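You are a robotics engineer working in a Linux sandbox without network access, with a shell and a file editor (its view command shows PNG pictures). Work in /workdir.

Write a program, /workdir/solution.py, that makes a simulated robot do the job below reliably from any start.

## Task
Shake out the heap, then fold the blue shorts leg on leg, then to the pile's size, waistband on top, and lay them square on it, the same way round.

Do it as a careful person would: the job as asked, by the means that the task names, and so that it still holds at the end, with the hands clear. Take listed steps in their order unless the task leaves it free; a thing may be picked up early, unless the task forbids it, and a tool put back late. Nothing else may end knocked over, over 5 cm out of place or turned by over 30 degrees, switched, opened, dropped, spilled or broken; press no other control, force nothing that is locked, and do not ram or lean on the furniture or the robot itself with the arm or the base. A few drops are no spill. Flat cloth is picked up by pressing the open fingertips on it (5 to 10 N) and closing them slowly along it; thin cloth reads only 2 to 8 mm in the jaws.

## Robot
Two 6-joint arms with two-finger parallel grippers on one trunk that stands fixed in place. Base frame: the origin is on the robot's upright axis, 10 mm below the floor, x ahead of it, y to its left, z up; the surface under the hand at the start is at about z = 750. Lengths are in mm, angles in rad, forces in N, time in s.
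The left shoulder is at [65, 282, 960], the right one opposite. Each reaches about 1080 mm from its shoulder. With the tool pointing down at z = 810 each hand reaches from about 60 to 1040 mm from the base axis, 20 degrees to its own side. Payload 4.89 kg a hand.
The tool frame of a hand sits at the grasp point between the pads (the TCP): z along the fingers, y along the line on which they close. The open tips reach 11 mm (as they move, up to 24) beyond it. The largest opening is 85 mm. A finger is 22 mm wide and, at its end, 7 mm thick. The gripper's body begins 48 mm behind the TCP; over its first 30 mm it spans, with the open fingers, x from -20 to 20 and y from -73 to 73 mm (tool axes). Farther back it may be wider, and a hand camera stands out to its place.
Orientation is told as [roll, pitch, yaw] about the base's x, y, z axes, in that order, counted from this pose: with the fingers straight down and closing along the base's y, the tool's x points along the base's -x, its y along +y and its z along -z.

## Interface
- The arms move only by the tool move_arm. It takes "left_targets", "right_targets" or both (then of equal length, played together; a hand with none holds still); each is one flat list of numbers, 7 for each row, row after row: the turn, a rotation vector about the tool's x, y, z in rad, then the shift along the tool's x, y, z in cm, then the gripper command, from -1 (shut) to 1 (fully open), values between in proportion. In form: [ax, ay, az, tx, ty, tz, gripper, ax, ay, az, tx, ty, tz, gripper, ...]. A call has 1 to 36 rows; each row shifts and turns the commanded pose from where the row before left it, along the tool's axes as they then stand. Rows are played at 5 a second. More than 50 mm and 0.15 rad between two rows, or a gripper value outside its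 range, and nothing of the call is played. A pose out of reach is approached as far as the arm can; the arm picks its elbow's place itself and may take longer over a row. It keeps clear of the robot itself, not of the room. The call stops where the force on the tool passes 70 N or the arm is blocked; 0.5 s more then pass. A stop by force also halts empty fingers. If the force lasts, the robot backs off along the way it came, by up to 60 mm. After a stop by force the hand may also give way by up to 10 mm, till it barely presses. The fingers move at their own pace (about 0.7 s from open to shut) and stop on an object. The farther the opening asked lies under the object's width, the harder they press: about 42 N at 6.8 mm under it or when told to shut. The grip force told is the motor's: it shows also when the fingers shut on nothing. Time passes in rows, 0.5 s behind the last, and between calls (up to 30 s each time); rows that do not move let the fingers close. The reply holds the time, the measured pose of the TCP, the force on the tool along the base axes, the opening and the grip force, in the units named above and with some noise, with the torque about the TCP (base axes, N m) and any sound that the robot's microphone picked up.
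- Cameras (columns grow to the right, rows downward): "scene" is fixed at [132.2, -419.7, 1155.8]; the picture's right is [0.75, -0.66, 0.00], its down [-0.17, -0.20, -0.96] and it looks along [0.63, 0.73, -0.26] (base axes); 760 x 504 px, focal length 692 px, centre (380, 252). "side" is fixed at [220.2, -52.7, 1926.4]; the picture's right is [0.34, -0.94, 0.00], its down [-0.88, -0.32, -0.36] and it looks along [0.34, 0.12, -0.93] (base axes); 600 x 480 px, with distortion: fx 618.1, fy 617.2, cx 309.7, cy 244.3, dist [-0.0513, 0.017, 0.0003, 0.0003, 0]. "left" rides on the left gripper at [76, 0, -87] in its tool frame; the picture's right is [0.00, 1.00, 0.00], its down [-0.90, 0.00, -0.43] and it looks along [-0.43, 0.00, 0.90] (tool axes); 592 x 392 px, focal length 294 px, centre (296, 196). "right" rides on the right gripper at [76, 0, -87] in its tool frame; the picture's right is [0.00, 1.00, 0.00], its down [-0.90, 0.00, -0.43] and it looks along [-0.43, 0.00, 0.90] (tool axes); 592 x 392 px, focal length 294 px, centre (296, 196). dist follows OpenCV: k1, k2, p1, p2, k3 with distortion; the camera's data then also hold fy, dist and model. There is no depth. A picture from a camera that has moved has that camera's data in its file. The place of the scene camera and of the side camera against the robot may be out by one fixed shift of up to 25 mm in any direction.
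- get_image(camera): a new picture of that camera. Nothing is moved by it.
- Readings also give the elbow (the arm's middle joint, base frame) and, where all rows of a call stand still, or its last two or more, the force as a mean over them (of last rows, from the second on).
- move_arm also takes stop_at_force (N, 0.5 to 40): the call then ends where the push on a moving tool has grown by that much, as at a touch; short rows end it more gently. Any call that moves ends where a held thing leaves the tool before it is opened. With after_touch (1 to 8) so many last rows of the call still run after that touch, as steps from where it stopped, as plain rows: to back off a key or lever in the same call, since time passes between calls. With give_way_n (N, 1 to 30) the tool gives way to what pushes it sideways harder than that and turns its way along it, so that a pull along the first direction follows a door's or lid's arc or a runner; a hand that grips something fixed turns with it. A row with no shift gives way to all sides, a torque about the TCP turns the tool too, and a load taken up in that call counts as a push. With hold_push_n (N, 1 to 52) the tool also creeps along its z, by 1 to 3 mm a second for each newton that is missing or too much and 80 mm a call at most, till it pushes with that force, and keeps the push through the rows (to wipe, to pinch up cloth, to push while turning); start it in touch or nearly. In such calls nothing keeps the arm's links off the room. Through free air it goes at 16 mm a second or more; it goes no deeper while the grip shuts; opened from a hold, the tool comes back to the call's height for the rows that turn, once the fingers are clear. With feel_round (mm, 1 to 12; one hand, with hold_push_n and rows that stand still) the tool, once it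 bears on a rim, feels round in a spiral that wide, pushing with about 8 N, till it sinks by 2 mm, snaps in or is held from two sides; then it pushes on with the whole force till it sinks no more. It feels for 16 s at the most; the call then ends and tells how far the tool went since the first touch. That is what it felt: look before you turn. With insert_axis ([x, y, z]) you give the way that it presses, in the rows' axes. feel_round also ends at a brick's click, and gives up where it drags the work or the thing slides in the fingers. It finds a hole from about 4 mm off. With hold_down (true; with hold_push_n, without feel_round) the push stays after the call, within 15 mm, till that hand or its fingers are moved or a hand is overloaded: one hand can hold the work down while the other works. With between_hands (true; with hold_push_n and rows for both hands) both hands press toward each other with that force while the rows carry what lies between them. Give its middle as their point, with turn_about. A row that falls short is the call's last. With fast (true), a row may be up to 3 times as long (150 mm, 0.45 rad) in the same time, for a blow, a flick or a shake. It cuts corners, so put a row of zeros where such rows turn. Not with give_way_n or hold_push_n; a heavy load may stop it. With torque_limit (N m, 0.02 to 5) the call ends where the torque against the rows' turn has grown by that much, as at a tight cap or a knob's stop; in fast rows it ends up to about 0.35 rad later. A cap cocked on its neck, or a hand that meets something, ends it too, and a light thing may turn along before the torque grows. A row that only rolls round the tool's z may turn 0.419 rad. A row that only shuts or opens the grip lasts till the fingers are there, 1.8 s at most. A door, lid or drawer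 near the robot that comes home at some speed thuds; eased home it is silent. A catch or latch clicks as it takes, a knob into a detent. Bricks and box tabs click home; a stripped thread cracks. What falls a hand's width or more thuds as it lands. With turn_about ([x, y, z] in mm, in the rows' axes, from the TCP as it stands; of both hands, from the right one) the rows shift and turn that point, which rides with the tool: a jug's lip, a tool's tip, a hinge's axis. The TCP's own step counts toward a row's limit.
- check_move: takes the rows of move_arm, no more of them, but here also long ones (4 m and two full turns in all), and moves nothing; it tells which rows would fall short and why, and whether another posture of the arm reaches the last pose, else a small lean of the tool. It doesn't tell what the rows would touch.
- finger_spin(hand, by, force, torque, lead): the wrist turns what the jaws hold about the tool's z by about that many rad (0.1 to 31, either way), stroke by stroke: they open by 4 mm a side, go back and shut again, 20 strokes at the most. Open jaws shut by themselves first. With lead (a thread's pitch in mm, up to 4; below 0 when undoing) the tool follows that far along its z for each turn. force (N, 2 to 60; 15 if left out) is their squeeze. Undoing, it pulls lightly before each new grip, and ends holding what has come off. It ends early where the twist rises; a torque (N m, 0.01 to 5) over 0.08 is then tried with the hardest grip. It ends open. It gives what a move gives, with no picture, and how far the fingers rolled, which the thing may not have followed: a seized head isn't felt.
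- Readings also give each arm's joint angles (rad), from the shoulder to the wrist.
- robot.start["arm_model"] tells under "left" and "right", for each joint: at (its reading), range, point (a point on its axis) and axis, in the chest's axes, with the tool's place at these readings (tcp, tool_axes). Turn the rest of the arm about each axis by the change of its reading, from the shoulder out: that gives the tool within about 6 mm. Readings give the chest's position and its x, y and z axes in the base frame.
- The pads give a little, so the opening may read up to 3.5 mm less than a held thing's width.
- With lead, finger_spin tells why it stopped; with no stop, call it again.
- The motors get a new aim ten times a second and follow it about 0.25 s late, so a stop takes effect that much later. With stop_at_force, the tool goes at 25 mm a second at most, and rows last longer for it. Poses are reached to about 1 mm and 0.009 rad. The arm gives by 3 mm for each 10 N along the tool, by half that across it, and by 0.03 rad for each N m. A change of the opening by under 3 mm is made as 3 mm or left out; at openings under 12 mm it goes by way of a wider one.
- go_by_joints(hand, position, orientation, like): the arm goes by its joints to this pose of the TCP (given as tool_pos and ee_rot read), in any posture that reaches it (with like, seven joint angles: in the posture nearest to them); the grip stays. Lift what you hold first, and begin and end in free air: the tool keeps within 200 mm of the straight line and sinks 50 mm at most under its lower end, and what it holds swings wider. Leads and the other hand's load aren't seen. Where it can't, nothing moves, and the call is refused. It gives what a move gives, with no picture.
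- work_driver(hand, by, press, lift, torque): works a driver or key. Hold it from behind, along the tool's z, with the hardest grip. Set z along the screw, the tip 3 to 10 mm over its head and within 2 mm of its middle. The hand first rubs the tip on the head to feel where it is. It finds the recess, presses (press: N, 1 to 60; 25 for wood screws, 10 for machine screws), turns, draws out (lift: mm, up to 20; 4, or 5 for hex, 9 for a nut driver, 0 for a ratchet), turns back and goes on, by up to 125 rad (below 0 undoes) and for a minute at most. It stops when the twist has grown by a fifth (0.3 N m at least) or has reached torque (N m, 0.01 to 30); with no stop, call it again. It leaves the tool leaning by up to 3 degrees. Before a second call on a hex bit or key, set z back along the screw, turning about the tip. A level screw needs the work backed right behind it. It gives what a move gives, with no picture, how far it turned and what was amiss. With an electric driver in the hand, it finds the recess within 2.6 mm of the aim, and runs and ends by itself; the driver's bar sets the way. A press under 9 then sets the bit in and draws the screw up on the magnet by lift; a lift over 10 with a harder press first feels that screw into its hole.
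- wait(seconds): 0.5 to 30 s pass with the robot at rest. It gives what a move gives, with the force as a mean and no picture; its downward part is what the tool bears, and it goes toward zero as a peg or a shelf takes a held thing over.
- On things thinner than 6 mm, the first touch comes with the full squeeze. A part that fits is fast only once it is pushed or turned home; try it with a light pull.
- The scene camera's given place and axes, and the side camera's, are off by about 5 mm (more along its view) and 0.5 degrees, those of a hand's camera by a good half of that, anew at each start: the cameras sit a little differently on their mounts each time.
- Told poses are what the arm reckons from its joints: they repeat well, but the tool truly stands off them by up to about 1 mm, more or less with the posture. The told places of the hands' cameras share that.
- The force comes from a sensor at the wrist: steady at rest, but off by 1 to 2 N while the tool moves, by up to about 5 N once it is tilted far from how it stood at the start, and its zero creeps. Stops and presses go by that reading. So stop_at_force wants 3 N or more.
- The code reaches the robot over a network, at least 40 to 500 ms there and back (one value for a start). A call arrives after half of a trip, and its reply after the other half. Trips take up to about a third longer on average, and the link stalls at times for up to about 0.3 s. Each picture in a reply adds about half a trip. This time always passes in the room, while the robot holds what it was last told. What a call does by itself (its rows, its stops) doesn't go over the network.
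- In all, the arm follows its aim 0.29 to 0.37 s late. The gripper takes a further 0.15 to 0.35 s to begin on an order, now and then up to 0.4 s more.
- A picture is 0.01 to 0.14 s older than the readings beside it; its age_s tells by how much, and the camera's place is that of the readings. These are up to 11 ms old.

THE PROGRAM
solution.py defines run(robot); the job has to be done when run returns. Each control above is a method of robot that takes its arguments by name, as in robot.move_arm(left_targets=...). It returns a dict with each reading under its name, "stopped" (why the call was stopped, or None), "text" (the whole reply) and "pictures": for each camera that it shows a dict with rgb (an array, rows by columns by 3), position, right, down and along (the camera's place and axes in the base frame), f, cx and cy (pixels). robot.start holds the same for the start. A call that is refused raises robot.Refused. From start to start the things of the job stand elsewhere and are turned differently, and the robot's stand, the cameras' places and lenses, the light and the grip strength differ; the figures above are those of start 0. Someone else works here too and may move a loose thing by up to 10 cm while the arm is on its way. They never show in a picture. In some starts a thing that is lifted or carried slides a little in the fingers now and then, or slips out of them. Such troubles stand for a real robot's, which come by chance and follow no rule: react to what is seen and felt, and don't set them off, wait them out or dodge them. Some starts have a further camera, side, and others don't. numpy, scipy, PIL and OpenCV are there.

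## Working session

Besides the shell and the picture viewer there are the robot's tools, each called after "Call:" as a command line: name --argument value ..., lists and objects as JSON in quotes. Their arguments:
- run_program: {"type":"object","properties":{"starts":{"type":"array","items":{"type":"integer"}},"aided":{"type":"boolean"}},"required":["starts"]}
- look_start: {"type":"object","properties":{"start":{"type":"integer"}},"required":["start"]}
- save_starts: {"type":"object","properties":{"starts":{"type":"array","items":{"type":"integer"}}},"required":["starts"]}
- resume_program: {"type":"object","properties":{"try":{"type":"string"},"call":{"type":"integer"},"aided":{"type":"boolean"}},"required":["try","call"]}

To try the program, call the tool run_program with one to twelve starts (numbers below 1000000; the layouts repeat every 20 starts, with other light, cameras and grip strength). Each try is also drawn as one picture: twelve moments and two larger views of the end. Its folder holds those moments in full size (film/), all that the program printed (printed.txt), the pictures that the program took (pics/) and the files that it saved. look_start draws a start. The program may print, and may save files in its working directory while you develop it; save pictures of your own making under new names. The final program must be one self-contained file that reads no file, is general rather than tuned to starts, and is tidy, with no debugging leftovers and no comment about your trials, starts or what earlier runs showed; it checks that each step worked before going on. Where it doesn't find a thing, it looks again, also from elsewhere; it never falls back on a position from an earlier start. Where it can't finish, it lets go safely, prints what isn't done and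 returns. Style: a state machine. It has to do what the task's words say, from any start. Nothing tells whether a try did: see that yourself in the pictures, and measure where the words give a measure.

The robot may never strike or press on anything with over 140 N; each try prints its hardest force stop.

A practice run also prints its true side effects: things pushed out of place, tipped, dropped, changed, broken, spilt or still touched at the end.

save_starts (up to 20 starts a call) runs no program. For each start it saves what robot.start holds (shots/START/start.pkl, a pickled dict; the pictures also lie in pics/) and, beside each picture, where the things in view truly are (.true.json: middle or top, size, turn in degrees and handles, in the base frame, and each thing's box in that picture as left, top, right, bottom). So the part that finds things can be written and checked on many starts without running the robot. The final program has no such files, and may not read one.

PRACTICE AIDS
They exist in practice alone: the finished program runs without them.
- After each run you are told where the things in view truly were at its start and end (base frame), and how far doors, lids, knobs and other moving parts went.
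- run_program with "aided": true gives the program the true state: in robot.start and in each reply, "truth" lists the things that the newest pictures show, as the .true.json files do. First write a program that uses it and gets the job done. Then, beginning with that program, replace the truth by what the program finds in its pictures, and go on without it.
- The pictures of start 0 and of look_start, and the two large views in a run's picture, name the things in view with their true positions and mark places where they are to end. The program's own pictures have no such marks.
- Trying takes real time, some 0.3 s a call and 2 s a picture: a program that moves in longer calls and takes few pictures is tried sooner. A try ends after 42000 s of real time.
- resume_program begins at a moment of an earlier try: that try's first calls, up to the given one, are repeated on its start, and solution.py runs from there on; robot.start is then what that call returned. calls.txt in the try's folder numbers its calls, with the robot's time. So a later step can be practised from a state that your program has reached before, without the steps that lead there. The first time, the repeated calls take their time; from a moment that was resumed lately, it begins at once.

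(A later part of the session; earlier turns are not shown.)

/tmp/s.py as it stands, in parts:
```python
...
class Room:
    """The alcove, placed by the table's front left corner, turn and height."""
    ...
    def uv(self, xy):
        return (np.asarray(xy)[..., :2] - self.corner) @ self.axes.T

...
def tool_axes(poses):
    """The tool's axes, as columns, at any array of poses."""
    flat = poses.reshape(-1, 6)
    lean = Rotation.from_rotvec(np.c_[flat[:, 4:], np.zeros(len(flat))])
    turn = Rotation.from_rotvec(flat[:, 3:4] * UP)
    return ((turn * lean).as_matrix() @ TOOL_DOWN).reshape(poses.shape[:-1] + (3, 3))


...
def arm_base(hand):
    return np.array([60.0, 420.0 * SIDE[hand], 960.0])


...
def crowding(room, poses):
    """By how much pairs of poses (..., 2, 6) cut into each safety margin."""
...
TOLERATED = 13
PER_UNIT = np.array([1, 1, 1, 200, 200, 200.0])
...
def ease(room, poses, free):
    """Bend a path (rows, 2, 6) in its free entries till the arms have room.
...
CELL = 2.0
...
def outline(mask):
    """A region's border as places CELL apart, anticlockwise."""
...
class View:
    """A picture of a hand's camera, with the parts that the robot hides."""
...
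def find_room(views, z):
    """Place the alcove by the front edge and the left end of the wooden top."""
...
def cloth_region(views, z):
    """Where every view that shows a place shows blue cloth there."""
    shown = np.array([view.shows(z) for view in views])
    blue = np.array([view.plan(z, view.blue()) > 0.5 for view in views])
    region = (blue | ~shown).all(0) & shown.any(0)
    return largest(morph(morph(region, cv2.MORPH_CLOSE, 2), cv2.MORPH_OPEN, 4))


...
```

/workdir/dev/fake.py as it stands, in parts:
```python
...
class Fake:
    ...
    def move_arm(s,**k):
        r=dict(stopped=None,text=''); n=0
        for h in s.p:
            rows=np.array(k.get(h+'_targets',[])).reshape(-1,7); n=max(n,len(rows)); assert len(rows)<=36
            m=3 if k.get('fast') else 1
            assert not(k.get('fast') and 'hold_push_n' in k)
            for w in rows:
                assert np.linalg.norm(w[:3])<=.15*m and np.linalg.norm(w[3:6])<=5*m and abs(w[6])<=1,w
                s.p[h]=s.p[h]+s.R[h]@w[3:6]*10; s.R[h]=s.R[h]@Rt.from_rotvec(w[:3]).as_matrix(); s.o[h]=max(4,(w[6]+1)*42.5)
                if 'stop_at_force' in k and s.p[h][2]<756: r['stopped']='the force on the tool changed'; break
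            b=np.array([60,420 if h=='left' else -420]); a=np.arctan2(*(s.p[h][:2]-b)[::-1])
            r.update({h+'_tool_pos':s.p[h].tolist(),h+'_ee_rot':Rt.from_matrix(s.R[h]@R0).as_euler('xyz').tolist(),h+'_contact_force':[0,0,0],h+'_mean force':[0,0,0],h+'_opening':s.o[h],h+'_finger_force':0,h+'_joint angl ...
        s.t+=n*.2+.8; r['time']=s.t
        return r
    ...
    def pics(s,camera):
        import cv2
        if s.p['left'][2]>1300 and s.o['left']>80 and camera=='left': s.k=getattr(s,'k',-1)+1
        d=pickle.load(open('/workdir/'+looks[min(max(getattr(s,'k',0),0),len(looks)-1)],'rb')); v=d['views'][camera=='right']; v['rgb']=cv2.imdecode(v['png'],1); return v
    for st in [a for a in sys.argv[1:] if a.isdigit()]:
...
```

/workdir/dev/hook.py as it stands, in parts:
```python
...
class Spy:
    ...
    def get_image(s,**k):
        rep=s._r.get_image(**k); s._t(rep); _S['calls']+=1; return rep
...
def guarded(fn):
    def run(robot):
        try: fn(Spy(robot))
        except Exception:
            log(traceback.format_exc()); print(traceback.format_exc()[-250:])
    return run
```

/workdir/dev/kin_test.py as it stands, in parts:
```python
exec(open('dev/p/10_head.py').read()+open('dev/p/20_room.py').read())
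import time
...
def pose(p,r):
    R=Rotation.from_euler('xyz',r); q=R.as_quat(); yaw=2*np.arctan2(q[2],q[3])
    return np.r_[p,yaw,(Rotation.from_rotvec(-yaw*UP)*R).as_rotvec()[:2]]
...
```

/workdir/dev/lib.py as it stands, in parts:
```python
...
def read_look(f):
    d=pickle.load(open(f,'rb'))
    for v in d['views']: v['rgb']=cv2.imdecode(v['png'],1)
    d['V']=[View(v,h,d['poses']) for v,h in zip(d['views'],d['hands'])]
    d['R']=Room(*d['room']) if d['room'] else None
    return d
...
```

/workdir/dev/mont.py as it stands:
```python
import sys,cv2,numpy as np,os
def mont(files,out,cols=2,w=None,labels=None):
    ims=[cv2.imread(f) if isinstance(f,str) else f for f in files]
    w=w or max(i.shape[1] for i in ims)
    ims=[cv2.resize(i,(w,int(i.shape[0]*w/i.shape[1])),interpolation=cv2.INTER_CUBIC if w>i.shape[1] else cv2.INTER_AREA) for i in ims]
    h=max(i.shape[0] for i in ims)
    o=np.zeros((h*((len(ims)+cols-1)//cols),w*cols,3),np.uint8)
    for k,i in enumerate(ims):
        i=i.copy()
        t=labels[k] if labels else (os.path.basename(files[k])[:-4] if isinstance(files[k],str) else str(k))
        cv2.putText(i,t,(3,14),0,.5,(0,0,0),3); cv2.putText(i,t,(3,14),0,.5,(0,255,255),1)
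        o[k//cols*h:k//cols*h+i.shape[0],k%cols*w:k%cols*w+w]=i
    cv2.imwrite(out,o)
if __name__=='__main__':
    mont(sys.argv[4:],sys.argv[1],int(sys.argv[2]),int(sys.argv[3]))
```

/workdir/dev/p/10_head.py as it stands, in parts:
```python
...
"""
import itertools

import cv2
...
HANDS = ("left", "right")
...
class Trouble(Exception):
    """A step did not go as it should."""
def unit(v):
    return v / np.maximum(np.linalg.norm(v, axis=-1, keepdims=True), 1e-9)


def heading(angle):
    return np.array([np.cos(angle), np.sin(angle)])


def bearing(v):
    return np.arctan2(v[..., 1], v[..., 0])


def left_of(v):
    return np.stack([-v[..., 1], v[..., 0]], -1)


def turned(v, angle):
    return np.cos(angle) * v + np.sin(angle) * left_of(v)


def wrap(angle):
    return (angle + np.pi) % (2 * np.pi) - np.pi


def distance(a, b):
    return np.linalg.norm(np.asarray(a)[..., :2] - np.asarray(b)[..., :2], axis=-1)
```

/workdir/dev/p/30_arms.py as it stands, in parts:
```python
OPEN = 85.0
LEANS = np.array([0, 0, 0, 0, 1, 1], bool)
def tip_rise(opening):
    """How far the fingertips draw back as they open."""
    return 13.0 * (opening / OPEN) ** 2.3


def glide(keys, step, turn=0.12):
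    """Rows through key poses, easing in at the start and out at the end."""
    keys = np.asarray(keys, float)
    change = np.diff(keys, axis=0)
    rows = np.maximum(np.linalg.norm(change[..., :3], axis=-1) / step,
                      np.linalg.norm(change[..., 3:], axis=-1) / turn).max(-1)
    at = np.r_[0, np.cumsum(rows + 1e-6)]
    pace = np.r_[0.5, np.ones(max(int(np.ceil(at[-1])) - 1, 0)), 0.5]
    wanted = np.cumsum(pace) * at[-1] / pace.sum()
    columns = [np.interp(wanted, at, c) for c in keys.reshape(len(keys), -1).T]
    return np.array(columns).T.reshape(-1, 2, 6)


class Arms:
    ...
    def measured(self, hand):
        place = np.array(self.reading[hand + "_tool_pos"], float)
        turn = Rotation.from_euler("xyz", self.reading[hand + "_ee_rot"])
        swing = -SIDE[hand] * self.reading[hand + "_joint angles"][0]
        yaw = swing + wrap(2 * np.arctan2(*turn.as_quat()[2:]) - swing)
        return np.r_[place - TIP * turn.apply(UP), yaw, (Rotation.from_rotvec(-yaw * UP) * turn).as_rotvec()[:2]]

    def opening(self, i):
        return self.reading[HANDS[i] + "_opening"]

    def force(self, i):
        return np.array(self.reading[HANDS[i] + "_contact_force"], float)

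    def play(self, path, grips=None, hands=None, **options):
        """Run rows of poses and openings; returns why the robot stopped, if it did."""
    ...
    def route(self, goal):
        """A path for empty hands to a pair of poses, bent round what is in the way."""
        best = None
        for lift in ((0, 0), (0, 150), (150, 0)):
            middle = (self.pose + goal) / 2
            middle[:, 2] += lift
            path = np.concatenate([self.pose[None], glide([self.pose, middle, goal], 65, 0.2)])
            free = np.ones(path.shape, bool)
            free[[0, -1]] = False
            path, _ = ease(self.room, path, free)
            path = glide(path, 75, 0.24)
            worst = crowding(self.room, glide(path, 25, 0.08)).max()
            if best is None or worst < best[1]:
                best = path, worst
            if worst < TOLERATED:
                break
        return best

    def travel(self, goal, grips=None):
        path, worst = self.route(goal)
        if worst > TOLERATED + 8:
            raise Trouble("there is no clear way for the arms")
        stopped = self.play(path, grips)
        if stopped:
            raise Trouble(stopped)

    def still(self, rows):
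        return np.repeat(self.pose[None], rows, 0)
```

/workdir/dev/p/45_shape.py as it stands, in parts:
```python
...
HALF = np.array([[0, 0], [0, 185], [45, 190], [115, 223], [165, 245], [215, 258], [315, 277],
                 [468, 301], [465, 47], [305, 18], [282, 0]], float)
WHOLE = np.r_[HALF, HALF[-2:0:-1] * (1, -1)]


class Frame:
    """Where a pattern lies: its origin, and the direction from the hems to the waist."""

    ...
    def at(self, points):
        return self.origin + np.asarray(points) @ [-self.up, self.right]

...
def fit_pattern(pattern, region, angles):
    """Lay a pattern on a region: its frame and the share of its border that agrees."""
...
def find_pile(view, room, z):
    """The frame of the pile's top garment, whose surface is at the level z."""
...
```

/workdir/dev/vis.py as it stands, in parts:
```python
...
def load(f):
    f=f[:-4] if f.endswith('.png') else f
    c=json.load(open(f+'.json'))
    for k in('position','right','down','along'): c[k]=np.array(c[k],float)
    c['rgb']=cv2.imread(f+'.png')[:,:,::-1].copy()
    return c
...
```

View /workdir/v/a.png

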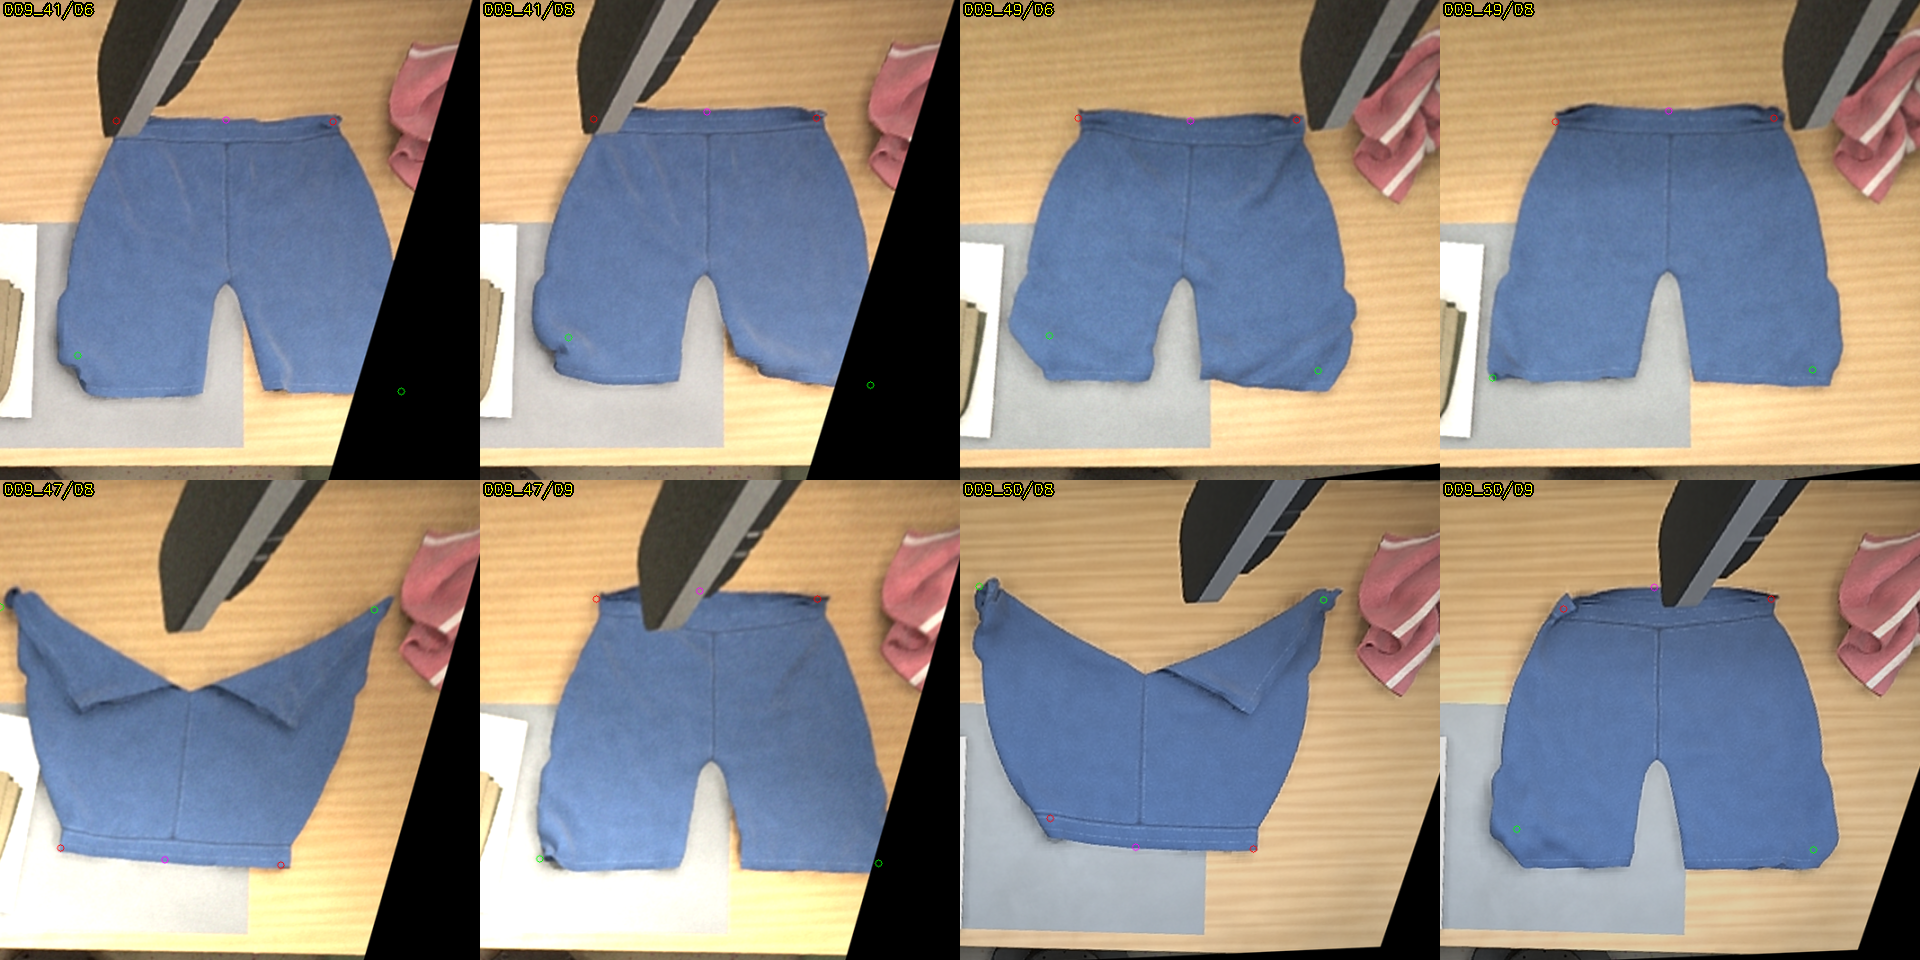

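```bash
cd /workdir/dev; python - <<'E'
s=open('p/30_arms.py').read()
s=s.replace('''def glide(keys, step, turn=0.12):
    """Rows through key poses, easing in at the start and out at the end."""''','''def glide(keys, step, turn=0.12, ramp=2):
    """Rows through key poses, gathering speed over the first rows and easing out at the end."""''')
s=s.replace('''    pace = np.r_[0.5, np.ones(max(int(np.ceil(at[-1])) - 1, 0)), 0.5]
''','''    pace = np.minimum(np.arange(1, at[-1] + ramp + 1) / ramp, 1)
    pace = np.r_[pace[:np.searchsorted(np.cumsum(pace), at[-1] - 0.5) + 1], 0.5]
''')
s=s.replace('''    def force(self, i):''','''    @property
    def shut(self):
        """The hands that were told to hold on."""
        return [i for i in (0, 1) if self.grip[i] == 0]

    def force(self, i):''')
s=s.replace('''        """A path for empty hands to a pair of poses, bent round what is in the way."""''','''        """A path of the empty hands to a pair of poses, bent round what is in the way."""''')
s=s.replace('''            middle[:, 2] += lift
''','''            middle[:, 2] += np.where(self.grip > 0, lift, 0)
''')
s=s.replace('''            free[[0, -1]] = False
''','''            free[:, self.shut] = LEANS
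            free[[0, -1]] = False
''')
open('p/30_arms.py','w').write(s)
s=open('p/10_head.py').read()
s=s.replace("import itertools\n","import enum\nimport itertools\n")
open('p/10_head.py','w').write(s)
s=open('p/45_shape.py').read()
s=s.replace('''WHOLE = np.r_[HALF, HALF[-2:0:-1] * (1, -1)]
''','''WHOLE = np.r_[HALF, HALF[-2:0:-1] * (1, -1)]
# Laid down by their outer hem corners, the shorts have the inner ones turned over.
VEE = WHOLE[(WHOLE[:, 0] < 300) | (np.abs(WHOLE[:, 1]) > 100)]
WAIST, LENGTH, HEM = HALF[1, 1], *HALF.max(0)
''')
open('p/45_shape.py','w').write(s)
E
cat > p/50_hands.py <<'E'
# ----------------------------------------------------------- handling cloth

LOOKOUT = np.array([[420, 170, 1355, 0, 0, 0.05], [420, -170, 1355, 0, 0, 0.05]], float)
PARKED = np.array([[330, 260, 1180, 0, 0, 0], [330, -280, 1180, 0, 0, 0]], float)
PRESS = 8.0


def waypoint(xy, height, across, lean=(0, 0)):
    """A place and height over the table, the line the jaws close on, and whither the wrist leans."""
    return np.r_[xy[:2], height, bearing(across), lean]


def by_any_hands(*tracks):
    return [dict(zip(hands, tracks)) for hands in itertools.permutations((0, 1), len(tracks))]


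class Handler(Arms):
    """Looks at the table, and pinches, carries, strokes and lets go of cloth."""

    def views(self, hands=HANDS):
        poses = np.array([self.measured(hand) for hand in HANDS])
        return [View(self.robot.get_image(camera=hand)["pictures"][hand], hand, poses) for hand in hands]

    def look(self, poses=LOOKOUT):
        """Take the empty hands to these poses and look with their cameras."""
        empty = self.grip > 0
        goal = ease(self.room, np.where(empty[:, None], poses, self.pose)[None], empty[:, None])[0][0]
        if np.abs((goal - self.pose) * PER_UNIT).max() > 5 or self.grip[empty].min() < OPEN - 2:
            self.travel(goal, OPEN * empty)
        return self.views([hand for hand, free in zip(HANDS, empty) if free])

    def touch(self, i, xy, above):
        """The height of what lies at a place, felt from so far above the table."""
        goal = self.pose.copy()
        goal[i] = [*xy, self.room.z + above, 0, 0, 0]
        self.travel(goal, (OPEN, OPEN))
        low = goal.copy()
        low[i, 2] -= above + 45
        if not self.play(glide([goal, low], 4), stop_at_force=4):
            raise Trouble("nothing was felt under the hand")
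        self.play(self.still(2), hands=[i])
        z = self.measured(HANDS[i])[2] + tip_rise(OPEN)
        self.play(glide([self.pose, goal], 40))
        return z

    def where(self, i):
        """A hand's present pose as a waypoint."""
        return waypoint(self.pose[i], self.pose[i, 2] - self.room.z, left_of(heading(self.pose[i, 3])))

    def plan(self, ways):
        """Choose among ways, each a track of waypoints by hand that begins on the cloth.

        Returns the hands and the key poses of the way that is easiest for the arms.
        """
        best = None
        for way in ways:
            hands = list(way)
            for flips in itertools.product(*[(0,) if i in self.shut else (0, np.pi) for i in hands]):
                keys = np.tile(PARKED, (len(way[hands[0]]), 1, 1))
                free = np.ones(keys.shape, bool)
                for i, flip in zip(hands, flips):
                    keys[:, i] = self.poses_along(i, np.array(way[i]), flip)
                    free[:, i], free[0, i, 4] = LEANS, i in self.shut
                keys[0, self.shut] = self.pose[self.shut]
                eased, worst = ease(self.room, keys, free)
                bend = np.abs(eased - keys)[:, hands, 4:]
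                effort = worst / 10 + bend[0].max() + bend.max() + 0.1 * (keys[0, :, 3] ** 2).sum()
                if worst < TOLERATED and bend[0].max() < 0.8 and (best is None or effort < best[0]):
                    best = effort, hands, eased
        if best is None:
            raise Trouble("the arms have no room for the move")
        return best[1:]

    def poses_along(self, i, track, flip):
        yaw = np.unwrap(track[:, 3]) - np.pi / 2 + flip
        own, wanted = ((yaw[0], self.pose[i, 3]) if i in self.shut
                       else (yaw.mean(), bearing(track[:, :3] - arm_base(HANDS[i])).mean()))
        yaw += wanted + wrap(own - wanted) - own
        lean = [left_of(turned(way, -angle)) for angle, way in zip(yaw, track[:, 4:])]
        return np.c_[track[:, :2], track[:, 2] + self.room.z, yaw, lean]

    def set_down(self, hands, stance, width, hover=90):
        """Bring the fingertips, opened so wide, down on the places of a stance."""
        low = stance.copy()
        low[hands, :3] += tip_rise(width) * tool_axes(stance[hands])[..., 2]
        low[hands, 2] += 11 * np.abs(np.sin(stance[hands, 5]))
        high, free, grips = low.copy(), np.ones((2, 6), bool), self.grip.copy()
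        high[hands, 2] += hover
        free[hands + self.shut], grips[hands] = LEANS, width
        self.travel(ease(self.room, high[None], free)[0][0], grips)
        goal = self.pose.copy()
        goal[hands] = low[hands]
        near = goal + (self.pose - goal) * 20 / hover
        self.play(np.r_[glide([self.pose, near], 45), glide([near, goal], 20)], hands=hands)

    def pinch(self, hands, stance, width, hover=90, press=PRESS):
        """Press the fingertips on the cloth and close them along it."""
        self.set_down(hands, stance, width, hover)
        shares = np.array([1, 1, 0.75, 0.5, 0.25, 0])
        grips = np.tile(self.grip, (len(shares), 1))
        grips[:, hands] *= shares[:, None]
        self.play(self.still(len(shares)), grips, hands, hold_push_n=press)
        self.check_hold("the pinch caught no cloth")

    def holding(self):
        return [i for i in self.shut if self.opening(i) > 0.8]

    def check_hold(self, fault="the cloth slipped out of the fingers"):
        if self.holding() != self.shut:
            raise Trouble(fault)

    def move(self, hands, keys, step=48, turn=0.14, ramp=2, **options):
        """Take hands through key poses; they lean, and an idle arm gives way, as needed."""
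        path = np.concatenate([self.pose[None], glide([self.pose, *keys], step, turn, ramp)])
        free = np.ones(path.shape, bool)
        free[:, hands + self.shut] = LEANS
        free[0] = False
        path, worst = ease(self.room, path, free)
        if worst > max(TOLERATED + 8, crowding(self.room, self.pose).max() + 2):
            raise Trouble("the arms have no room to go on")
        return self.play(path[1:], **options)

    def carry(self, keys, *pace, **options):
        stopped = self.move([], keys, *pace, **options)
        self.check_hold()
        if stopped and "stop_at_force" not in options:
            raise Trouble(stopped)

    def shake(self, stroke=80, times=2):
        drop = np.zeros((2, 6))
        drop[self.shut, 2] = -stroke
        self.play(self.pose + np.array([1, 1, 0, 0] * times)[:, None, None] * drop, fast=True)
        self.check_hold()

    def stretch(self, most):
        """Part the hands till the cloth between them is taut; returns their span."""
        goal, span = self.pose.copy(), distance(*self.pose)
        goal[:, :2] += (goal - goal[::-1])[:, :2] * max(most / span - 1, 0) / 2
        self.carry([goal], 8, stop_at_force=3.5)
        return distance(*self.pose)

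    def let_go(self, hands, width=40.0, away=(0.0, 0.0), rise=90):
        """Open the jaws, draw them off the cloth by a level step, and rise."""
        grips, off = self.grip.copy(), self.pose.copy()
        grips[hands] = width
        self.play(self.still(1), grips)
        off[hands, :2] += away
        clear = off.copy()
        clear[hands, 2] += rise
        self.move(hands, [off, clear], 30)

    def slide(self, lines, height=6, press=3, width=40):
        """Rest the fingertips of one hand on the start of each line and move them along it."""
        tracks = [[waypoint(p, height, left_of(line[-1] - line[0])) for p in line] for line in lines]
        hands, keys = self.plan(by_any_hands(*tracks))
        self.set_down(hands, keys[0], width)
        path = self.still(len(keys))
        path[:, hands, :2] += (keys - keys[0])[:, hands, :2]
        self.play(np.r_[self.still(2), glide(path, 15)], hands=hands, hold_push_n=press)
        clear = self.pose.copy()
        clear[hands, 2] += 70
        self.move(hands, [clear])


E
cat > p/60_job.py <<'E'
# ------------------------------------------------------------------ the job

# Places as (u, v).  Cloth is shaken only where it would fall on the table.
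SHAKING_PLACE = np.array([250.0, 730.0])
# Where each hand alone shakes the shorts, and from where to where it trails them out.
TRAILS = (((260, 760), (150, 830), (620, 440)), ((260, 680), (150, 590), (620, 920)))
PAIR_HEIGHT, SINGLE_HEIGHT = 560, 730
LONGEST_SPAN = 680
MOST_STEPS = 150


class State(enum.Enum):
    SURVEY = "the table and the pile are not found"
    INSPECT = "the shorts are not shaken out"
    TAKE_CORNER = "the shorts are not picked up"
    TRAIL_OUT = "the shorts are not drawn out"
    TAKE_TAIL = "the shorts are not held by two corners"
    SPREAD_BY_HEMS = "the shorts are not spread out"
    SPREAD_BY_WAIST = "the shorts do not lie flat"
    SMOOTH = "the shorts are not smooth"
    FOLD_LEGS = "the shorts are not folded leg on leg"
    FOLD_ONTO_PILE = "the shorts are not folded onto the pile"
    SQUARE_UP = "the shorts do not lie square on the pile"
    RECOVER = "the shorts got away"
    DONE = "nothing"


def drape(start, end, high, low, power=2.0):
    """Places and heights along which hanging cloth settles with its tail trailing behind."""
    shares = np.linspace(0, 1, 8)
    heights = high * (1 - shares * (1 - (low / high) ** power)) ** (1 / power)
    return list(zip(start + np.outer(shares, end - start), heights))


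def outward(ring, place, arm=45):
    i, k = np.argmin(distance(ring, place)), int(arm / CELL)
    return -left_of(unit(unit(ring[(i + k) % len(ring)] - ring[i]) - unit(ring[i - k] - ring[i])))


def corner_near(ring, place, out, reach=80):
    """The point of an outline near a place that stands out farthest in a direction."""
    gaps = distance(ring, place)
    near = ring[gaps < max(reach, gaps.min() + 5)]
    return near[np.argmax(near @ out)]


def edges_at(own, s):
    """The left and right edge of an outline, in a pattern's frame, so far down from the waist."""
    gaps = np.abs(own[:, 0] - s)
    level = own[gaps < gaps.min() + 6, 1]
    return level.min(), level.max()


class Job:
    """The state machine: each state has a method of its name that returns the next state."""

    def __init__(self, robot):
        self.arms = Handler(robot)
        self.room = self.pile = self.pile_height = None
        self.views = self.region = self.ring = self.frame = None
        self.corner_held = self.just_spread = False
        self.misses = 0

    def run(self):
        state = State.SURVEY
        for _ in range(MOST_STEPS):
            if state is State.DONE:
                return
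            state = self.step(state)

    def step(self, state):
        try:
            return getattr(self, state.name.lower())()
        except (Trouble, self.arms.robot.Refused) as trouble:
            self.fault = trouble
            return State.RECOVER if self.pile else State.SURVEY

    def see_shorts(self, height=3):
        for shift in ((0, 0, 0), (-80, 0, 60), (60, 60, 0)):
            self.views = self.arms.look(LOOKOUT + np.r_[shift, 0, 0, 0])
            self.region = cloth_region(self.views, self.room.z + height)
            if self.region.sum() * CELL ** 2 > 5000:
                self.ring = outline(self.region)
                return
        raise Trouble("the shorts are not to be seen")

    def survey(self):
        arms = self.arms
        back = arms.pose.copy()
        back[:, :3] = np.c_[LOOKOUT[:, :2] + (30, 0), back[:, 2] + 20]
        arms.play(glide([arms.pose, back, LOOKOUT], 70), (OPEN, OPEN))
        views = arms.views()
        arms.room = find_room(views, 745)
        self.room = arms.room = find_room(views, arms.touch(1, arms.room.xy(130, 880), 22))
        self.pile_height = 42
        self.pile, _ = find_pile(views[0], self.room, self.room.z + self.pile_height)
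        return State.INSPECT

    def recover(self):
        """Open the hands that lost the cloth; a hand that still has it starts over."""
        arms = self.arms
        keep = arms.holding()[-1:]
        others = [i for i in arms.shut if i not in keep]
        if others:
            arms.let_go(others, 60, rise=60 * (arms.pose[others, 2] < self.room.z + 150))
        return State.TRAIL_OUT if keep else State.INSPECT

    def inspect(self):
        self.see_shorts()
        turns = self.room.yaw + np.arange(6) * np.pi / 3
        (flat, flatness), (vee, likeness) = (fit_pattern(p, self.region, turns) for p in (WHOLE, VEE))
        self.frame = flat if flatness > likeness else vee
        log('FIT flat %.2f vee %.2f' % (flatness, likeness), self.room.uv(self.frame.origin), wrap(self.frame.angle - self.room.yaw))
        if flatness > 0.7 and abs(wrap(flat.angle - self.room.yaw)) < 0.3:
            return State.SMOOTH
        if max(flatness, likeness) > 0.5 and 300 < distance(*self.waist_corners()) < 410:
            return State.SPREAD_BY_WAIST
        return State.TAKE_CORNER

    def waist_corners(self):
        frame = self.frame
        return [corner_near(self.ring, frame.at((0, side * WAIST)), frame.up + 0.6 * side * frame.right)
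                for side in (-1, 1)]

    def grips_at(self, tip):
        """The two ways to pinch a tip of the outline, farther in after each miss."""
        out = outward(self.ring, tip)
        place = tip - (18 + 16 * (self.misses % 4)) * out
        place -= self.room.axes[0] * max(self.room.uv(place)[0] - 660, 0)
        return [waypoint(place, 10, across) for across in (left_of(out), out)]

    def pinch(self, *args, **options):
        self.misses += 1
        self.arms.pinch(*args, **options)
        self.misses = 0

    def trail_track(self, i, grip):
        """The way of one hand from its grip up to where it shakes, and on along its trail."""
        shaking, start, end = (self.room.xy(*p) for p in TRAILS[i])
        across, last = heading(grip[3]), left_of(unit(end - start))
        last *= 1 if last @ across > 0 else -1
        u, v = self.room.uv(grip)
        return [grip, waypoint(grip, max(grip[2], 130), across),
                waypoint(self.room.xy(np.clip(u, 220, 320), (v + TRAILS[i][0][1]) / 2),
                         max(grip[2], 330), across + last),
                waypoint(shaking, SINGLE_HEIGHT, last),
                *(waypoint(*step, last) for step in drape(start, end, SINGLE_HEIGHT - 20, 230, 1.6))]

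    def take_corner(self):
        """Pinch a tip of the heap: the one that hung lowest, or else the one farthest out."""
        reach = (-self.room.uv(self.ring)[:, 0] if self.just_spread
                 else distance(self.ring, self.ring.mean(0)))
        self.corner_held, self.just_spread = self.just_spread, False
        hands, keys = self.arms.plan([{i: self.trail_track(i, grip)} for i in (0, 1)
                                      for grip in self.grips_at(self.ring[np.argmax(reach)])])
        self.pinch(hands, keys[0], 60, hover=140)
        return State.TRAIL_OUT

    def trail_out(self):
        """Shake the shorts from one hand and trail them out, so that the lowest corner lies free."""
        arms = self.arms
        i, = arms.shut
        _, keys = arms.plan([{i: self.trail_track(i, arms.where(i))}])
        arms.carry(keys[1:4], 65, 0.22)
        arms.shake()
        arms.carry(keys[4:5])
        arms.carry(keys[5:], 48, 0.2, ramp=6)
        return State.TAKE_TAIL

    def lift_way(self, left, right):
        """The way of both hands from their grips up to the shaking place, side by side."""
        turn = wrap(bearing(self.room.axes[1]) - bearing(right - left))
        middle, top = (left + right)[:2] / 2, self.room.xy(*SHAKING_PLACE)
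        return {i: [waypoint(middle + (top - middle) * k + turned(grip[:2] - middle, turn * k),
                             max(grip[2], height), heading(grip[3] + turn * k))
                    for k, height in ((0, 0), (0, 110), (0.6, 280), (1, PAIR_HEIGHT))]
                for i, grip in enumerate((left, right))}

    def take_tail(self):
        """With the free hand take the corner that hung lowest."""
        arms = self.arms
        i, = arms.shut
        self.see_shorts()
        behind = self.ring[(self.ring - arms.pose[i, :2]) @ (self.room.xy(*TRAILS[i][1]) - arms.pose[i, :2]) > 0]
        if not len(behind):
            raise Trouble("the tail of the shorts is not to be seen")
        tail = behind[np.argmax(distance(behind, arms.pose[i]))]
        log('TAIL', self.room.uv(tail), distance(tail, arms.pose[i]))
        if not self.corner_held:
            arms.let_go([i], 60, rise=0)
            _, keys = arms.plan([{1 - i: self.trail_track(1 - i, grip)} for grip in self.grips_at(tail)])
            self.pinch([1 - i], keys[0], 60)
            self.corner_held = True
            return State.TRAIL_OUT
        pairs = [(arms.where(i), grip)[::1 - 2 * i] for grip in self.grips_at(tail)]
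        _, keys = arms.plan([self.lift_way(*pair) for pair in pairs])
        self.pinch([1 - i], keys[0], 60)
        arms.carry(keys[1:], 60, 0.2)
        span = arms.stretch(LONGEST_SPAN)
        log('SPAN', span)
        if span > 570:
            return State.SPREAD_BY_HEMS
        arms.let_go([i], 60, rise=0)
        return State.TRAIL_OUT

    def side_by_side(self, xy, height, span, lean=0.0):
        """Both hands a span apart across the table, turned as they are."""
        ahead, right = self.room.axes
        return np.array([[*xy + side * span / 2 * right, self.room.z + height, yaw,
                          *left_of(turned(lean * ahead, -yaw))]
                         for side, yaw in zip((-1, 1), self.arms.pose[:, 3])])

    def spread_by_hems(self):
        """Shake the shorts between two corners and lay them down with the waist toward the robot."""
        arms, room = self.arms, self.room
        taut = distance(*arms.pose)
        slack = 2 * np.sqrt((taut / 2) ** 2 - 175 ** 2)
        arms.carry([self.side_by_side(room.xy(*SHAKING_PLACE), PAIR_HEIGHT, taut - 45)])
        arms.shake()
        keys = [self.side_by_side(*step, slack) for step in drape(room.xy(60, 760), room.xy(600, 700), 470, 20)]
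        arms.carry(keys[:1])
        arms.carry(keys[1:], ramp=6)
        arms.let_go([0, 1])
        self.just_spread = True
        return State.INSPECT

    def spread_by_waist(self):
        """Lift the shorts by both ends of the waistband, shake them and lay them flat."""
        arms, room, frame = self.arms, self.room, self.frame
        self.just_spread, self.corner_held = False, True
        grips = [waypoint(corner - 12 * frame.up - 16 * side * frame.right, 10, frame.up)
                 for side, corner in zip((-1, 1), self.waist_corners())]
        hands, keys = arms.plan([self.lift_way(*sorted(grips, key=lambda grip: room.uv(grip)[1]))])
        self.pinch(hands, keys[0], 50)
        arms.carry(keys[1:], 60, 0.2)
        span = arms.stretch(2 * WAIST + 30) - 8
        log('SPAN', span)
        if not 2 * WAIST - 100 < span < 2 * WAIST + 10:
            raise Trouble("the corners were not those of the waistband")
        arms.carry([self.side_by_side(room.xy(*SHAKING_PLACE), PAIR_HEIGHT, span)])
        arms.shake()
        keys = [self.side_by_side(xy, height, span, 0.5 * max(1 - height / 200, 0))
                for xy, height in drape(room.xy(0, 765), room.xy(550, 765), LENGTH, 30)]
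        keys.append(self.side_by_side(room.xy(575, 765), 12, span, 0.6))
        arms.carry(keys[:1])
        arms.carry(keys[1:], ramp=6)
        arms.let_go(hands, 35, 35 * room.axes[0])
        return State.INSPECT

    def smooth(self):
        frame = self.frame
        self.arms.slide([frame.at([(70, side * 110), (-15, side * 215)]) for side in (-1, 1)], press=2, width=30)
        self.see_shorts()
        self.frame, share = fit_pattern(WHOLE, self.region, [frame.angle])
        log('FIT', share)
        return State.FOLD_LEGS

    def fold_legs(self):
        """Carry the left edge, by waist and hem, over onto the right one."""
        arms, frame = self.arms, self.frame
        own, tracks = frame.own(self.ring), []
        for s in (LENGTH - 35, 35):
            left, right = edges_at(own, s)
            radius = (right - 18 - left - 10) / 2
            tracks.append([waypoint(frame.at((s, left + 10 + radius * (1 - np.cos(k)))),
                                    10 + 4 * k + 0.62 * radius * np.sin(k), frame.right,
                                    frame.right * 0.5 * (k / np.pi) ** 2) for k in np.linspace(0, np.pi, 9)])
        hands, keys = arms.plan(by_any_hands(*tracks))
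        self.pinch(hands, keys[0], 50)
        arms.carry(keys[1:], 40)
        arms.let_go(hands, 30, 35 * frame.right)
        return State.FOLD_ONTO_PILE

    def fold_onto_pile(self):
        arms, top = self.arms, self.pile_height
        self.see_shorts(8)
        self.pile, _ = find_pile(self.views[0], self.room, self.room.z + top)
        pile = self.pile
        frame, share = fit_pattern(HALF, self.region, [self.frame.angle])
        log('FIT', share)
        profile = [(frame, 275, 14, 0), (frame, 250, 150, 0), (frame, 200, 350, 0), (pile, 0, top + 310, 0),
                   *((pile, s[0], top + h, 0.6 * max(1 - h / 160, 0))
                     for s, h in drape(np.array([-20.0]), np.array([245.0]), 280, 16))]
        hands, keys = arms.plan([{i: [waypoint(on.at((s, w)), height, on.up, -lean * on.up)
                                      for on, s, height, lean in profile] for i, w in enumerate((30, 195))}])
        self.pinch(hands, keys[0], OPEN, press=10)
        arms.carry(keys[1:5], 40)
        arms.robot.get_image(camera="scene")
        arms.carry(keys[5:], 25)
        arms.let_go(hands, 45, -30 * pile.up)
        return State.SQUARE_UP

    def square_up(self):
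        self.see_shorts(self.pile_height + 15)
        self.arms.robot.get_image(camera="scene")
        own = self.pile.own(self.ring)
        log('PACKET', own.min(0), own.max(0))
        return State.DONE


E
cat > p/70_run.py <<'E'
def run(robot):
    Job(robot).run()
E
cat >> hook.py <<'E'
LIMIT=75*60
_step=Job.step
def _spy_step(self,state):
    if time.time()-_T0>LIMIT and not self.arms.shut and state.name in('TAKE_CORNER','SURVEY') or time.time()-_T0>LIMIT+1500 and state.name=='TRAIL_OUT': log('TIMEUP'); print('dev time up'); return State.DONE
    log('STATE',state.name); self.fault=None
    nxt=_step(self,state)
    if self.fault is not None:
        log('TROUBLE',self.fault,'@',[f.name for f in traceback.extract_tb(self.fault.__traceback__)][1:])
        _S['bad']=_S.get('bad',0)+1
        if _S['bad']>12: print('dev: too many troubles'); return State.DONE
    return nxt
Job.step=_spy_step
run=guarded(run)
E
sed -i 's/^        elif l\[:4\].isupper.*/        elif l.startswith("STATE"): print("\\n "+l.split()[1].lower(),end="")\n&/; s/print(.\\n L.+l.split()\[1\]/print(" L"+l.split()[1]/' brief.py; cat brief.py
cat > t8.py <<'E'
from lib import *
import fake
def log(*a): pass
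rooms=pickle.load(open('rooms.pkl','rb'))
print(type(rooms))
for k,r in (rooms.items() if isinstance(rooms,dict) else enumerate(rooms)):
    f=fake.Fake(0); J=Job(f); R=J.room=J.arms.room=Room(*r); A=J.arms; out=[]
    for i in (0,1):
      for tail in (60,300):
        A.grip[:]=85; A.travel(LOOKOUT) if 0 else None
        A.play(glide([A.pose,LOOKOUT],40)); st='plan'; t=time.time()
        try:
            hands,keys=A.plan([{i:J.trail_track(i,waypoint(R.xy(400,650),10,c))} for c in R.axes]); A.pinch(hands,keys[0],60); st='trail'
            J.trail_out(); st='look'; lean=np.linalg.norm(keys[:,i,4:],axis=-1).max()
            A.views=lambda h:[]; A.look()
            a,b=(R.xy(*p) for p in TRAILS[i][1:]); d=unit(b-a); st='tail'
            _,keys=A.plan([J.lift_way(*(A.where(i),waypoint(a+tail*d,10,c))[::1-2*i]) for c in (d,left_of(d))]); st='pinch'
            A.pinch([1-i],keys[0],60); st='lift'; A.carry(keys[1:],60,.2); st='stretch'; A.stretch(680); st='spread'; J.spread_by_hems()
            out.append('ok %.1f %.0fs'%(lean,time.time()-t))
        except Trouble as e: out.append(st+':'+str(e)[-14:])
    print(k,out)
E
python t8.py
```

```text
"""brief.py logs...: one line per action with jaw openings"""
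import sys,re
for f in sys.argv[1:]:
    print('\n==',f.split('/')[-2],end='')
    for l in open(f):
        if l.startswith('#'):
            o=[float(x) for x in re.findall(r' o([\d.]+)',l)]
            if min(o)<25: print(' '+('P' if 'hold_push' in l else '')+'/'.join('%.1f'%x for x in o if x<25)+('!' if 'STOP' in l and 'stop_at' not in l else ''),end='')
        elif l.startswith('LOOK'): print(" L"+l.split()[1],end='')
        elif l.startswith("STATE"): print("\n "+l.split()[1].lower(),end="")
        elif l[:4].isupper() and l[0]!=' ': print(' '+re.sub(r'(\.\d)\d+',r'\1',l.split('[')[0].strip())[:70],end='')
<class 'dict'>
20 ['ok 0.7 1s', 'ok 0.7 1s', 'ok 0.7 1s', 'ok 0.7 1s']
21 ['trail:m for the move', 'trail:m for the move', 'ok 0.7 1s', 'ok 0.7 1s']
22 ['ok 0.8 1s', 'ok 0.8 1s', 'ok 0.7 1s', 'ok 0.7 1s']
23 ['ok 0.8 1s', 'ok 0.8 1s', 'ok 0.7 1s', 'ok 0.7 1s']
24 ['ok 0.8 1s', 'ok 0.8 1s', 'ok 0.7 1s', 'ok 0.7 1s']
25 ['ok 0.7 1s', 'ok 0.7 1s', 'ok 0.7 1s', 'ok 0.7 1s']
27 ['ok 0.9 1s', 'ok 0.9 1s', 'ok 0.7 1s', 'ok 0.7 1s']
29 ['ok 0.9 1s', 'ok 0.9 1s', 'ok 0.7 1s', 'ok 0.7 1s']
31 ['ok 0.8 1s', 'ok 0.8 1s', 'ok 0.7 1s', 'ok 0.7 1s']
32 ['ok 0.7 1s', 'ok 0.7 1s', 'ok 0.7 1s', 'ok 0.7 1s']
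34 ['ok 0.7 1s', 'ok 0.7 1s', 'ok 0.7 1s', 'ok 0.7 1s']
35 ['ok 0.7 1s', 'ok 0.7 1s', 'ok 0.7 1s', 'ok 0.7 1s']
```

```bash
cd /workdir/dev; python - <<'E'
s=open('p/60_job.py').read()
a=s.index('    def trail_track'); b=s.index('    def lift_way')
s=s[:a]+'''    def trail_ways(self, i, grip):
        """The ways of one hand from its grip up to where it shakes, and on along its trail."""
        shaking, start, end = (self.room.xy(*p) for p in TRAILS[i])
        u, v = self.room.uv(grip)
        halfway = self.room.xy(np.clip(u, 220, 320), (v + TRAILS[i][0][1]) / 2)
        turn = (bearing(end - start) + np.pi / 2 - grip[3]) % np.pi
        return [{i: [grip, waypoint(grip, max(grip[2], 130), heading(grip[3])),
                     waypoint(halfway, max(grip[2], 330), heading(grip[3] + by / 2)),
                     *(waypoint(*step, heading(grip[3] + by)) for step in
                       [(shaking, SINGLE_HEIGHT), *drape(start, end, SINGLE_HEIGHT - 20, 230, 1.6)])]}
                for by in (turn, turn - np.pi)]

    def take_corner(self):
        """Pinch a tip of the heap: the one that hung lowest, or else the one farthest out."""
        reach = (-self.room.uv(self.ring)[:, 0] if self.just_spread
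                 else distance(self.ring, self.ring.mean(0)))
        self.just_spread, self.regrips = False, 0
        grips = self.grips_at(self.ring[np.argmax(reach)])
        hands, keys = self.arms.plan([way for i in (0, 1) for grip in grips for way in self.trail_ways(i, grip)])
        self.pinch(hands, keys[0], 60, hover=140)
        return State.TRAIL_OUT

    def trail_out(self):
        """Shake the shorts from one hand and trail them out, so that the lowest corner lies free."""
        arms = self.arms
        i, = arms.shut
        _, keys = arms.plan(self.trail_ways(i, arms.where(i)))
        arms.carry(keys[1:4], 65, 0.22)
        arms.shake()
        arms.carry(keys[4:5], 30)
        arms.carry(keys[5:], 48, 0.2, ramp=6)
        return State.TAKE_TAIL

'''+s[b:]
a=s.index('        if not self.corner_held:'); b=s.index('        pairs = [(arms.where')
s=s[:a]+s[b:]
s=s.replace('''        if span > 570:
''','''        self.regrips += 1
        if span > 630 - 15 * self.regrips:
''')
s=s.replace("self.corner_held = self.just_spread = False\n        self.misses = 0","self.just_spread = False\n        self.misses = self.regrips = 0")
s=s.replace("self.just_spread, self.corner_held = False, True","self.just_spread, self.regrips = False, 0")
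open('p/60_job.py','w').write(s)
s=open('p/50_hands.py').read()
s=s.replace("                keys[0, self.shut] = self.pose[self.shut]\n","                keys[0, self.shut] = self.pose[self.shut]\n                twist = np.ptp(keys[:, :, 3], axis=0).max()\n")
s=s.replace("effort = worst / 10 + bend[0].max() + bend.max() + 0.1 * (keys[0, :, 3] ** 2).sum()","effort = (worst / 10 + bend[0].max() + bend.max() + 0.2 * twist\n                          + 0.05 * (keys[[0, -1], :, 3] ** 2).sum())")
open('p/50_hands.py','w').write(s)
s=open('t8.py').read()
s=s.replace("[{i:J.trail_track(i,waypoint(R.xy(400,650),10,c))} for c in R.axes]","[w for c in R.axes for w in J.trail_ways(i,waypoint(R.xy(400,650),10,c))]")
open('t8.py','w').write(s)
E
python t8.py | cut -c1-100; cat > mk.sh <<'E'
cd /workdir; cat dev/p/*.py dev/hook.py $(for e in "$@"; do echo dev/$e.py; done) > solution.py
E
sh mk.sh; cat > t9.py <<'E'
from lib import *
for s in range(40,52):
    print(s,end=' ')
    for f in sorted(glob.glob(f'../runs/009_start{s}/look*.pkl'))[1:]:
        d=read_look(f); R=d['R']; m=cloth_region(d['V'],R.z+3)
        if m.sum()<1000: continue
        print(f[-6:-4],'%.2f/%.2f'%tuple(fit_pattern(p,m,R.yaw+np.arange(6)*np.pi/3)[1] for p in (WHOLE,VEE)),end='  ')
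    print()
E
python t9.py
```

```text
<class 'dict'>
20 ['ok 0.7 1s', 'ok 0.7 1s', 'ok 0.7 1s', 'ok 0.7 1s']
21 ['ok 1.0 1s', 'ok 1.0 1s', 'ok 0.7 1s', 'ok 0.7 1s']
22 ['ok 0.8 1s', 'ok 0.8 1s', 'ok 0.7 1s', 'ok 0.7 1s']
23 ['ok 0.8 1s', 'ok 0.8 2s', 'ok 0.7 1s', 'ok 0.7 1s']
24 ['ok 0.8 1s', 'ok 0.8 2s', 'ok 0.7 1s', 'ok 0.7 1s']
25 ['ok 0.7 1s', 'ok 0.7 1s', 'ok 0.7 1s', 'ok 0.7 2s']
27 ['ok 0.9 1s', 'ok 0.9 2s', 'ok 0.7 1s', 'ok 0.7 1s']
29 ['ok 0.9 2s', 'ok 0.9 2s', 'ok 0.7 1s', 'ok 0.7 1s']
31 ['ok 0.8 1s', 'ok 0.8 1s', 'ok 0.7 1s', 'ok 0.7 1s']
32 ['ok 0.7 1s', 'ok 0.7 1s', 'ok 0.7 1s', 'ok 0.7 1s']
34 ['ok 0.7 1s', 'ok 0.7 1s', 'ok 0.7 1s', 'ok 0.7 2s']
35 ['ok 0.7 2s', 'ok 0.7 2s', 'ok 0.7 1s', 'ok 0.7 1s']
40 02 0.18/0.20  03 0.28/0.34  04 0.22/0.27  
41 02 0.13/0.17  03 0.15/0.24  04 0.20/0.30  05 0.46/0.77  06 0.82/0.65  07 0.52/0.70  08 0.75/0.65  
42 02 0.18/0.22  
43 02 0.19/0.23  03 0.23/0.29  04 0.34/0.41  05 0.21/0.30  06 0.30/0.38  07 0.35/0.41  08 0.31/0.28  
44 02 0.16/0.17  03 0.21/0.25  04 0.28/0.21  05 0.20/0.22  06 0.21/0.19  07 0.28/0.29  08 0.31/0.30  09 0.23/0.21  10 0.24/0.36  
45 02 0.15/0.17  03 0.25/0.29  04 0.24/0.34  05 0.21/0.22  06 0.24/0.28  07 0.33/0.31  08 0.42/0.33  09 0.24/0.25  
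46 02 0.18/0.22  03 0.29/0.23  04 0.24/0.35  05 0.23/0.31  06 0.25/0.31  07 0.26/0.30  08 0.31/0.36  09 0.29/0.32  10 0.22/0.29  
47 02 0.18/0.20  03 0.25/0.31  04 0.23/0.21  05 0.22/0.25  06 0.40/0.41  07 0.40/0.41  08 0.55/0.65  09 0.80/0.65  
48 02 0.13/0.16  03 0.14/0.17  04 0.14/0.16  05 0.28/0.30  06 0.33/0.33  07 0.22/0.22  08 0.25/0.29  09 0.32/0.33  10 0.46/0.65  
49 02 0.19/0.23  03 0.30/0.27  04 0.25/0.29  05 0.44/0.44  06 0.60/0.59  07 0.49/0.66  08 0.77/0.66  
50 02 0.18/0.24  03 0.24/0.20  04 0.21/0.24  05 0.23/0.27  06 0.33/0.31  07 0.39/0.34  08 0.53/0.72  09 0.77/0.58  
51 02 0.18/0.23  
```

```bash
cd /workdir/dev; sed -i 's/max(flatness, likeness) > 0.5 and/max(flatness, likeness) > 0.43 and/' p/60_job.py; python - <<'E'
s=open('fake.py').read()
s=s.replace("""        if s.p['left'][2]>1300 and s.o['left']>80 and camera=='left': s.k=getattr(s,'k',-1)+1
""","""        if camera=='scene': return None
        if s.t!=getattr(s,'seen',None): s.k=getattr(s,'k',-1)+1; s.seen=s.t
""")
s=s.replace("""                if 'stop_at_force' in k and s.p[h][2]<756""","""                if 'stop_at_force' in k and (s.p[h][2]<756 or len(rows)<9)""")
open('fake.py','w').write(s)
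E
sh mk.sh; python fake.py 41 runs/009_start41/look0{1,2,3,5,6,6}.pkl runs/007_start28/look01.pkl; python brief.py /tmp/fk/log.txt | cut -c1-170; tail -3 /tmp/fk/log.txt
```

```text
dev: too many troubles
41 t 97

== fk
 survey L1
 inspect L2 FIT flat 0.1 vee 0.1
 take_corner P4.0
 trail_out 4.0 4.0 4.0 4.0
 take_tail L3 TAIL 4.0 P4.0 4.0/4.0 4.0/4.0 SPAN 680.0
 spread_by_hems 4.0/4.0 4.0/4.0 4.0/4.0 4.0/4.0
 inspect L4 FIT flat 0.4 vee 0.7
 spread_by_waist P4.0/4.0 4.0/4.0 4.0/4.0 SPAN 289.2 4.0/4.0 4.0/4.0 4.0/4.0 4.0/4.0
 inspect L5 FIT flat 0.8 vee 0.6
 smooth TROUBLE the arms have no room for the move @
 recover
 inspect L6 FIT flat 0.8 vee 0.6
 smooth TROUBLE the arms have no room for the move @
 recover
 inspect L7 FIT flat 0.8 vee 0.6
 smooth TROUBLE the arms have no room for the move @
 recover
 inspect L8 FIT flat 0.8 vee 0.6
 smooth TROUBLE the arms have no room for the move @
 recover
 inspect L9 FIT flat 0.8 vee 0.6
 smooth TROUBLE the arms have no room for the move @
 recover
 inspect L10 FIT flat 0.8 vee 0.6
 smooth TROUBLE the arms have no room for the move @
 recover
 inspect L11 FIT flat 0.8 vee 0.6
 smooth TROUBLE the arms have no room for the move @
 recover
 inspect L12 FIT flat 0.8 vee 0.6
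 smooth TROUBLE the arms have no room for the move @
 recover
 inspect L13 FIT flat 0.8 vee 0.6
 smooth TROUBLE the arms have no room for the move @
 recover
 inspect L14 FIT flat 0.8 vee 0.6
 smooth TROUBLE the arms have no room for the move @
 recover
 inspect L15 FIT flat 0.8 vee 0.6
 smooth TROUBLE the arms have no room for the move @
 recover
 inspect L16 FIT flat 0.8 vee 0.6
 smooth TROUBLE the arms have no room for the move @
 recover
 inspect L17 FIT flat 0.8 vee 0.6
 smooth TROUBLE the arms have no room for the move @
FIT flat 0.80 vee 0.66 [587.55 758.35] 0.03385128816355776
STATE SMOOTH
TROUBLE the arms have no room for the move @ ['smooth', 'slide', 'plan']
```

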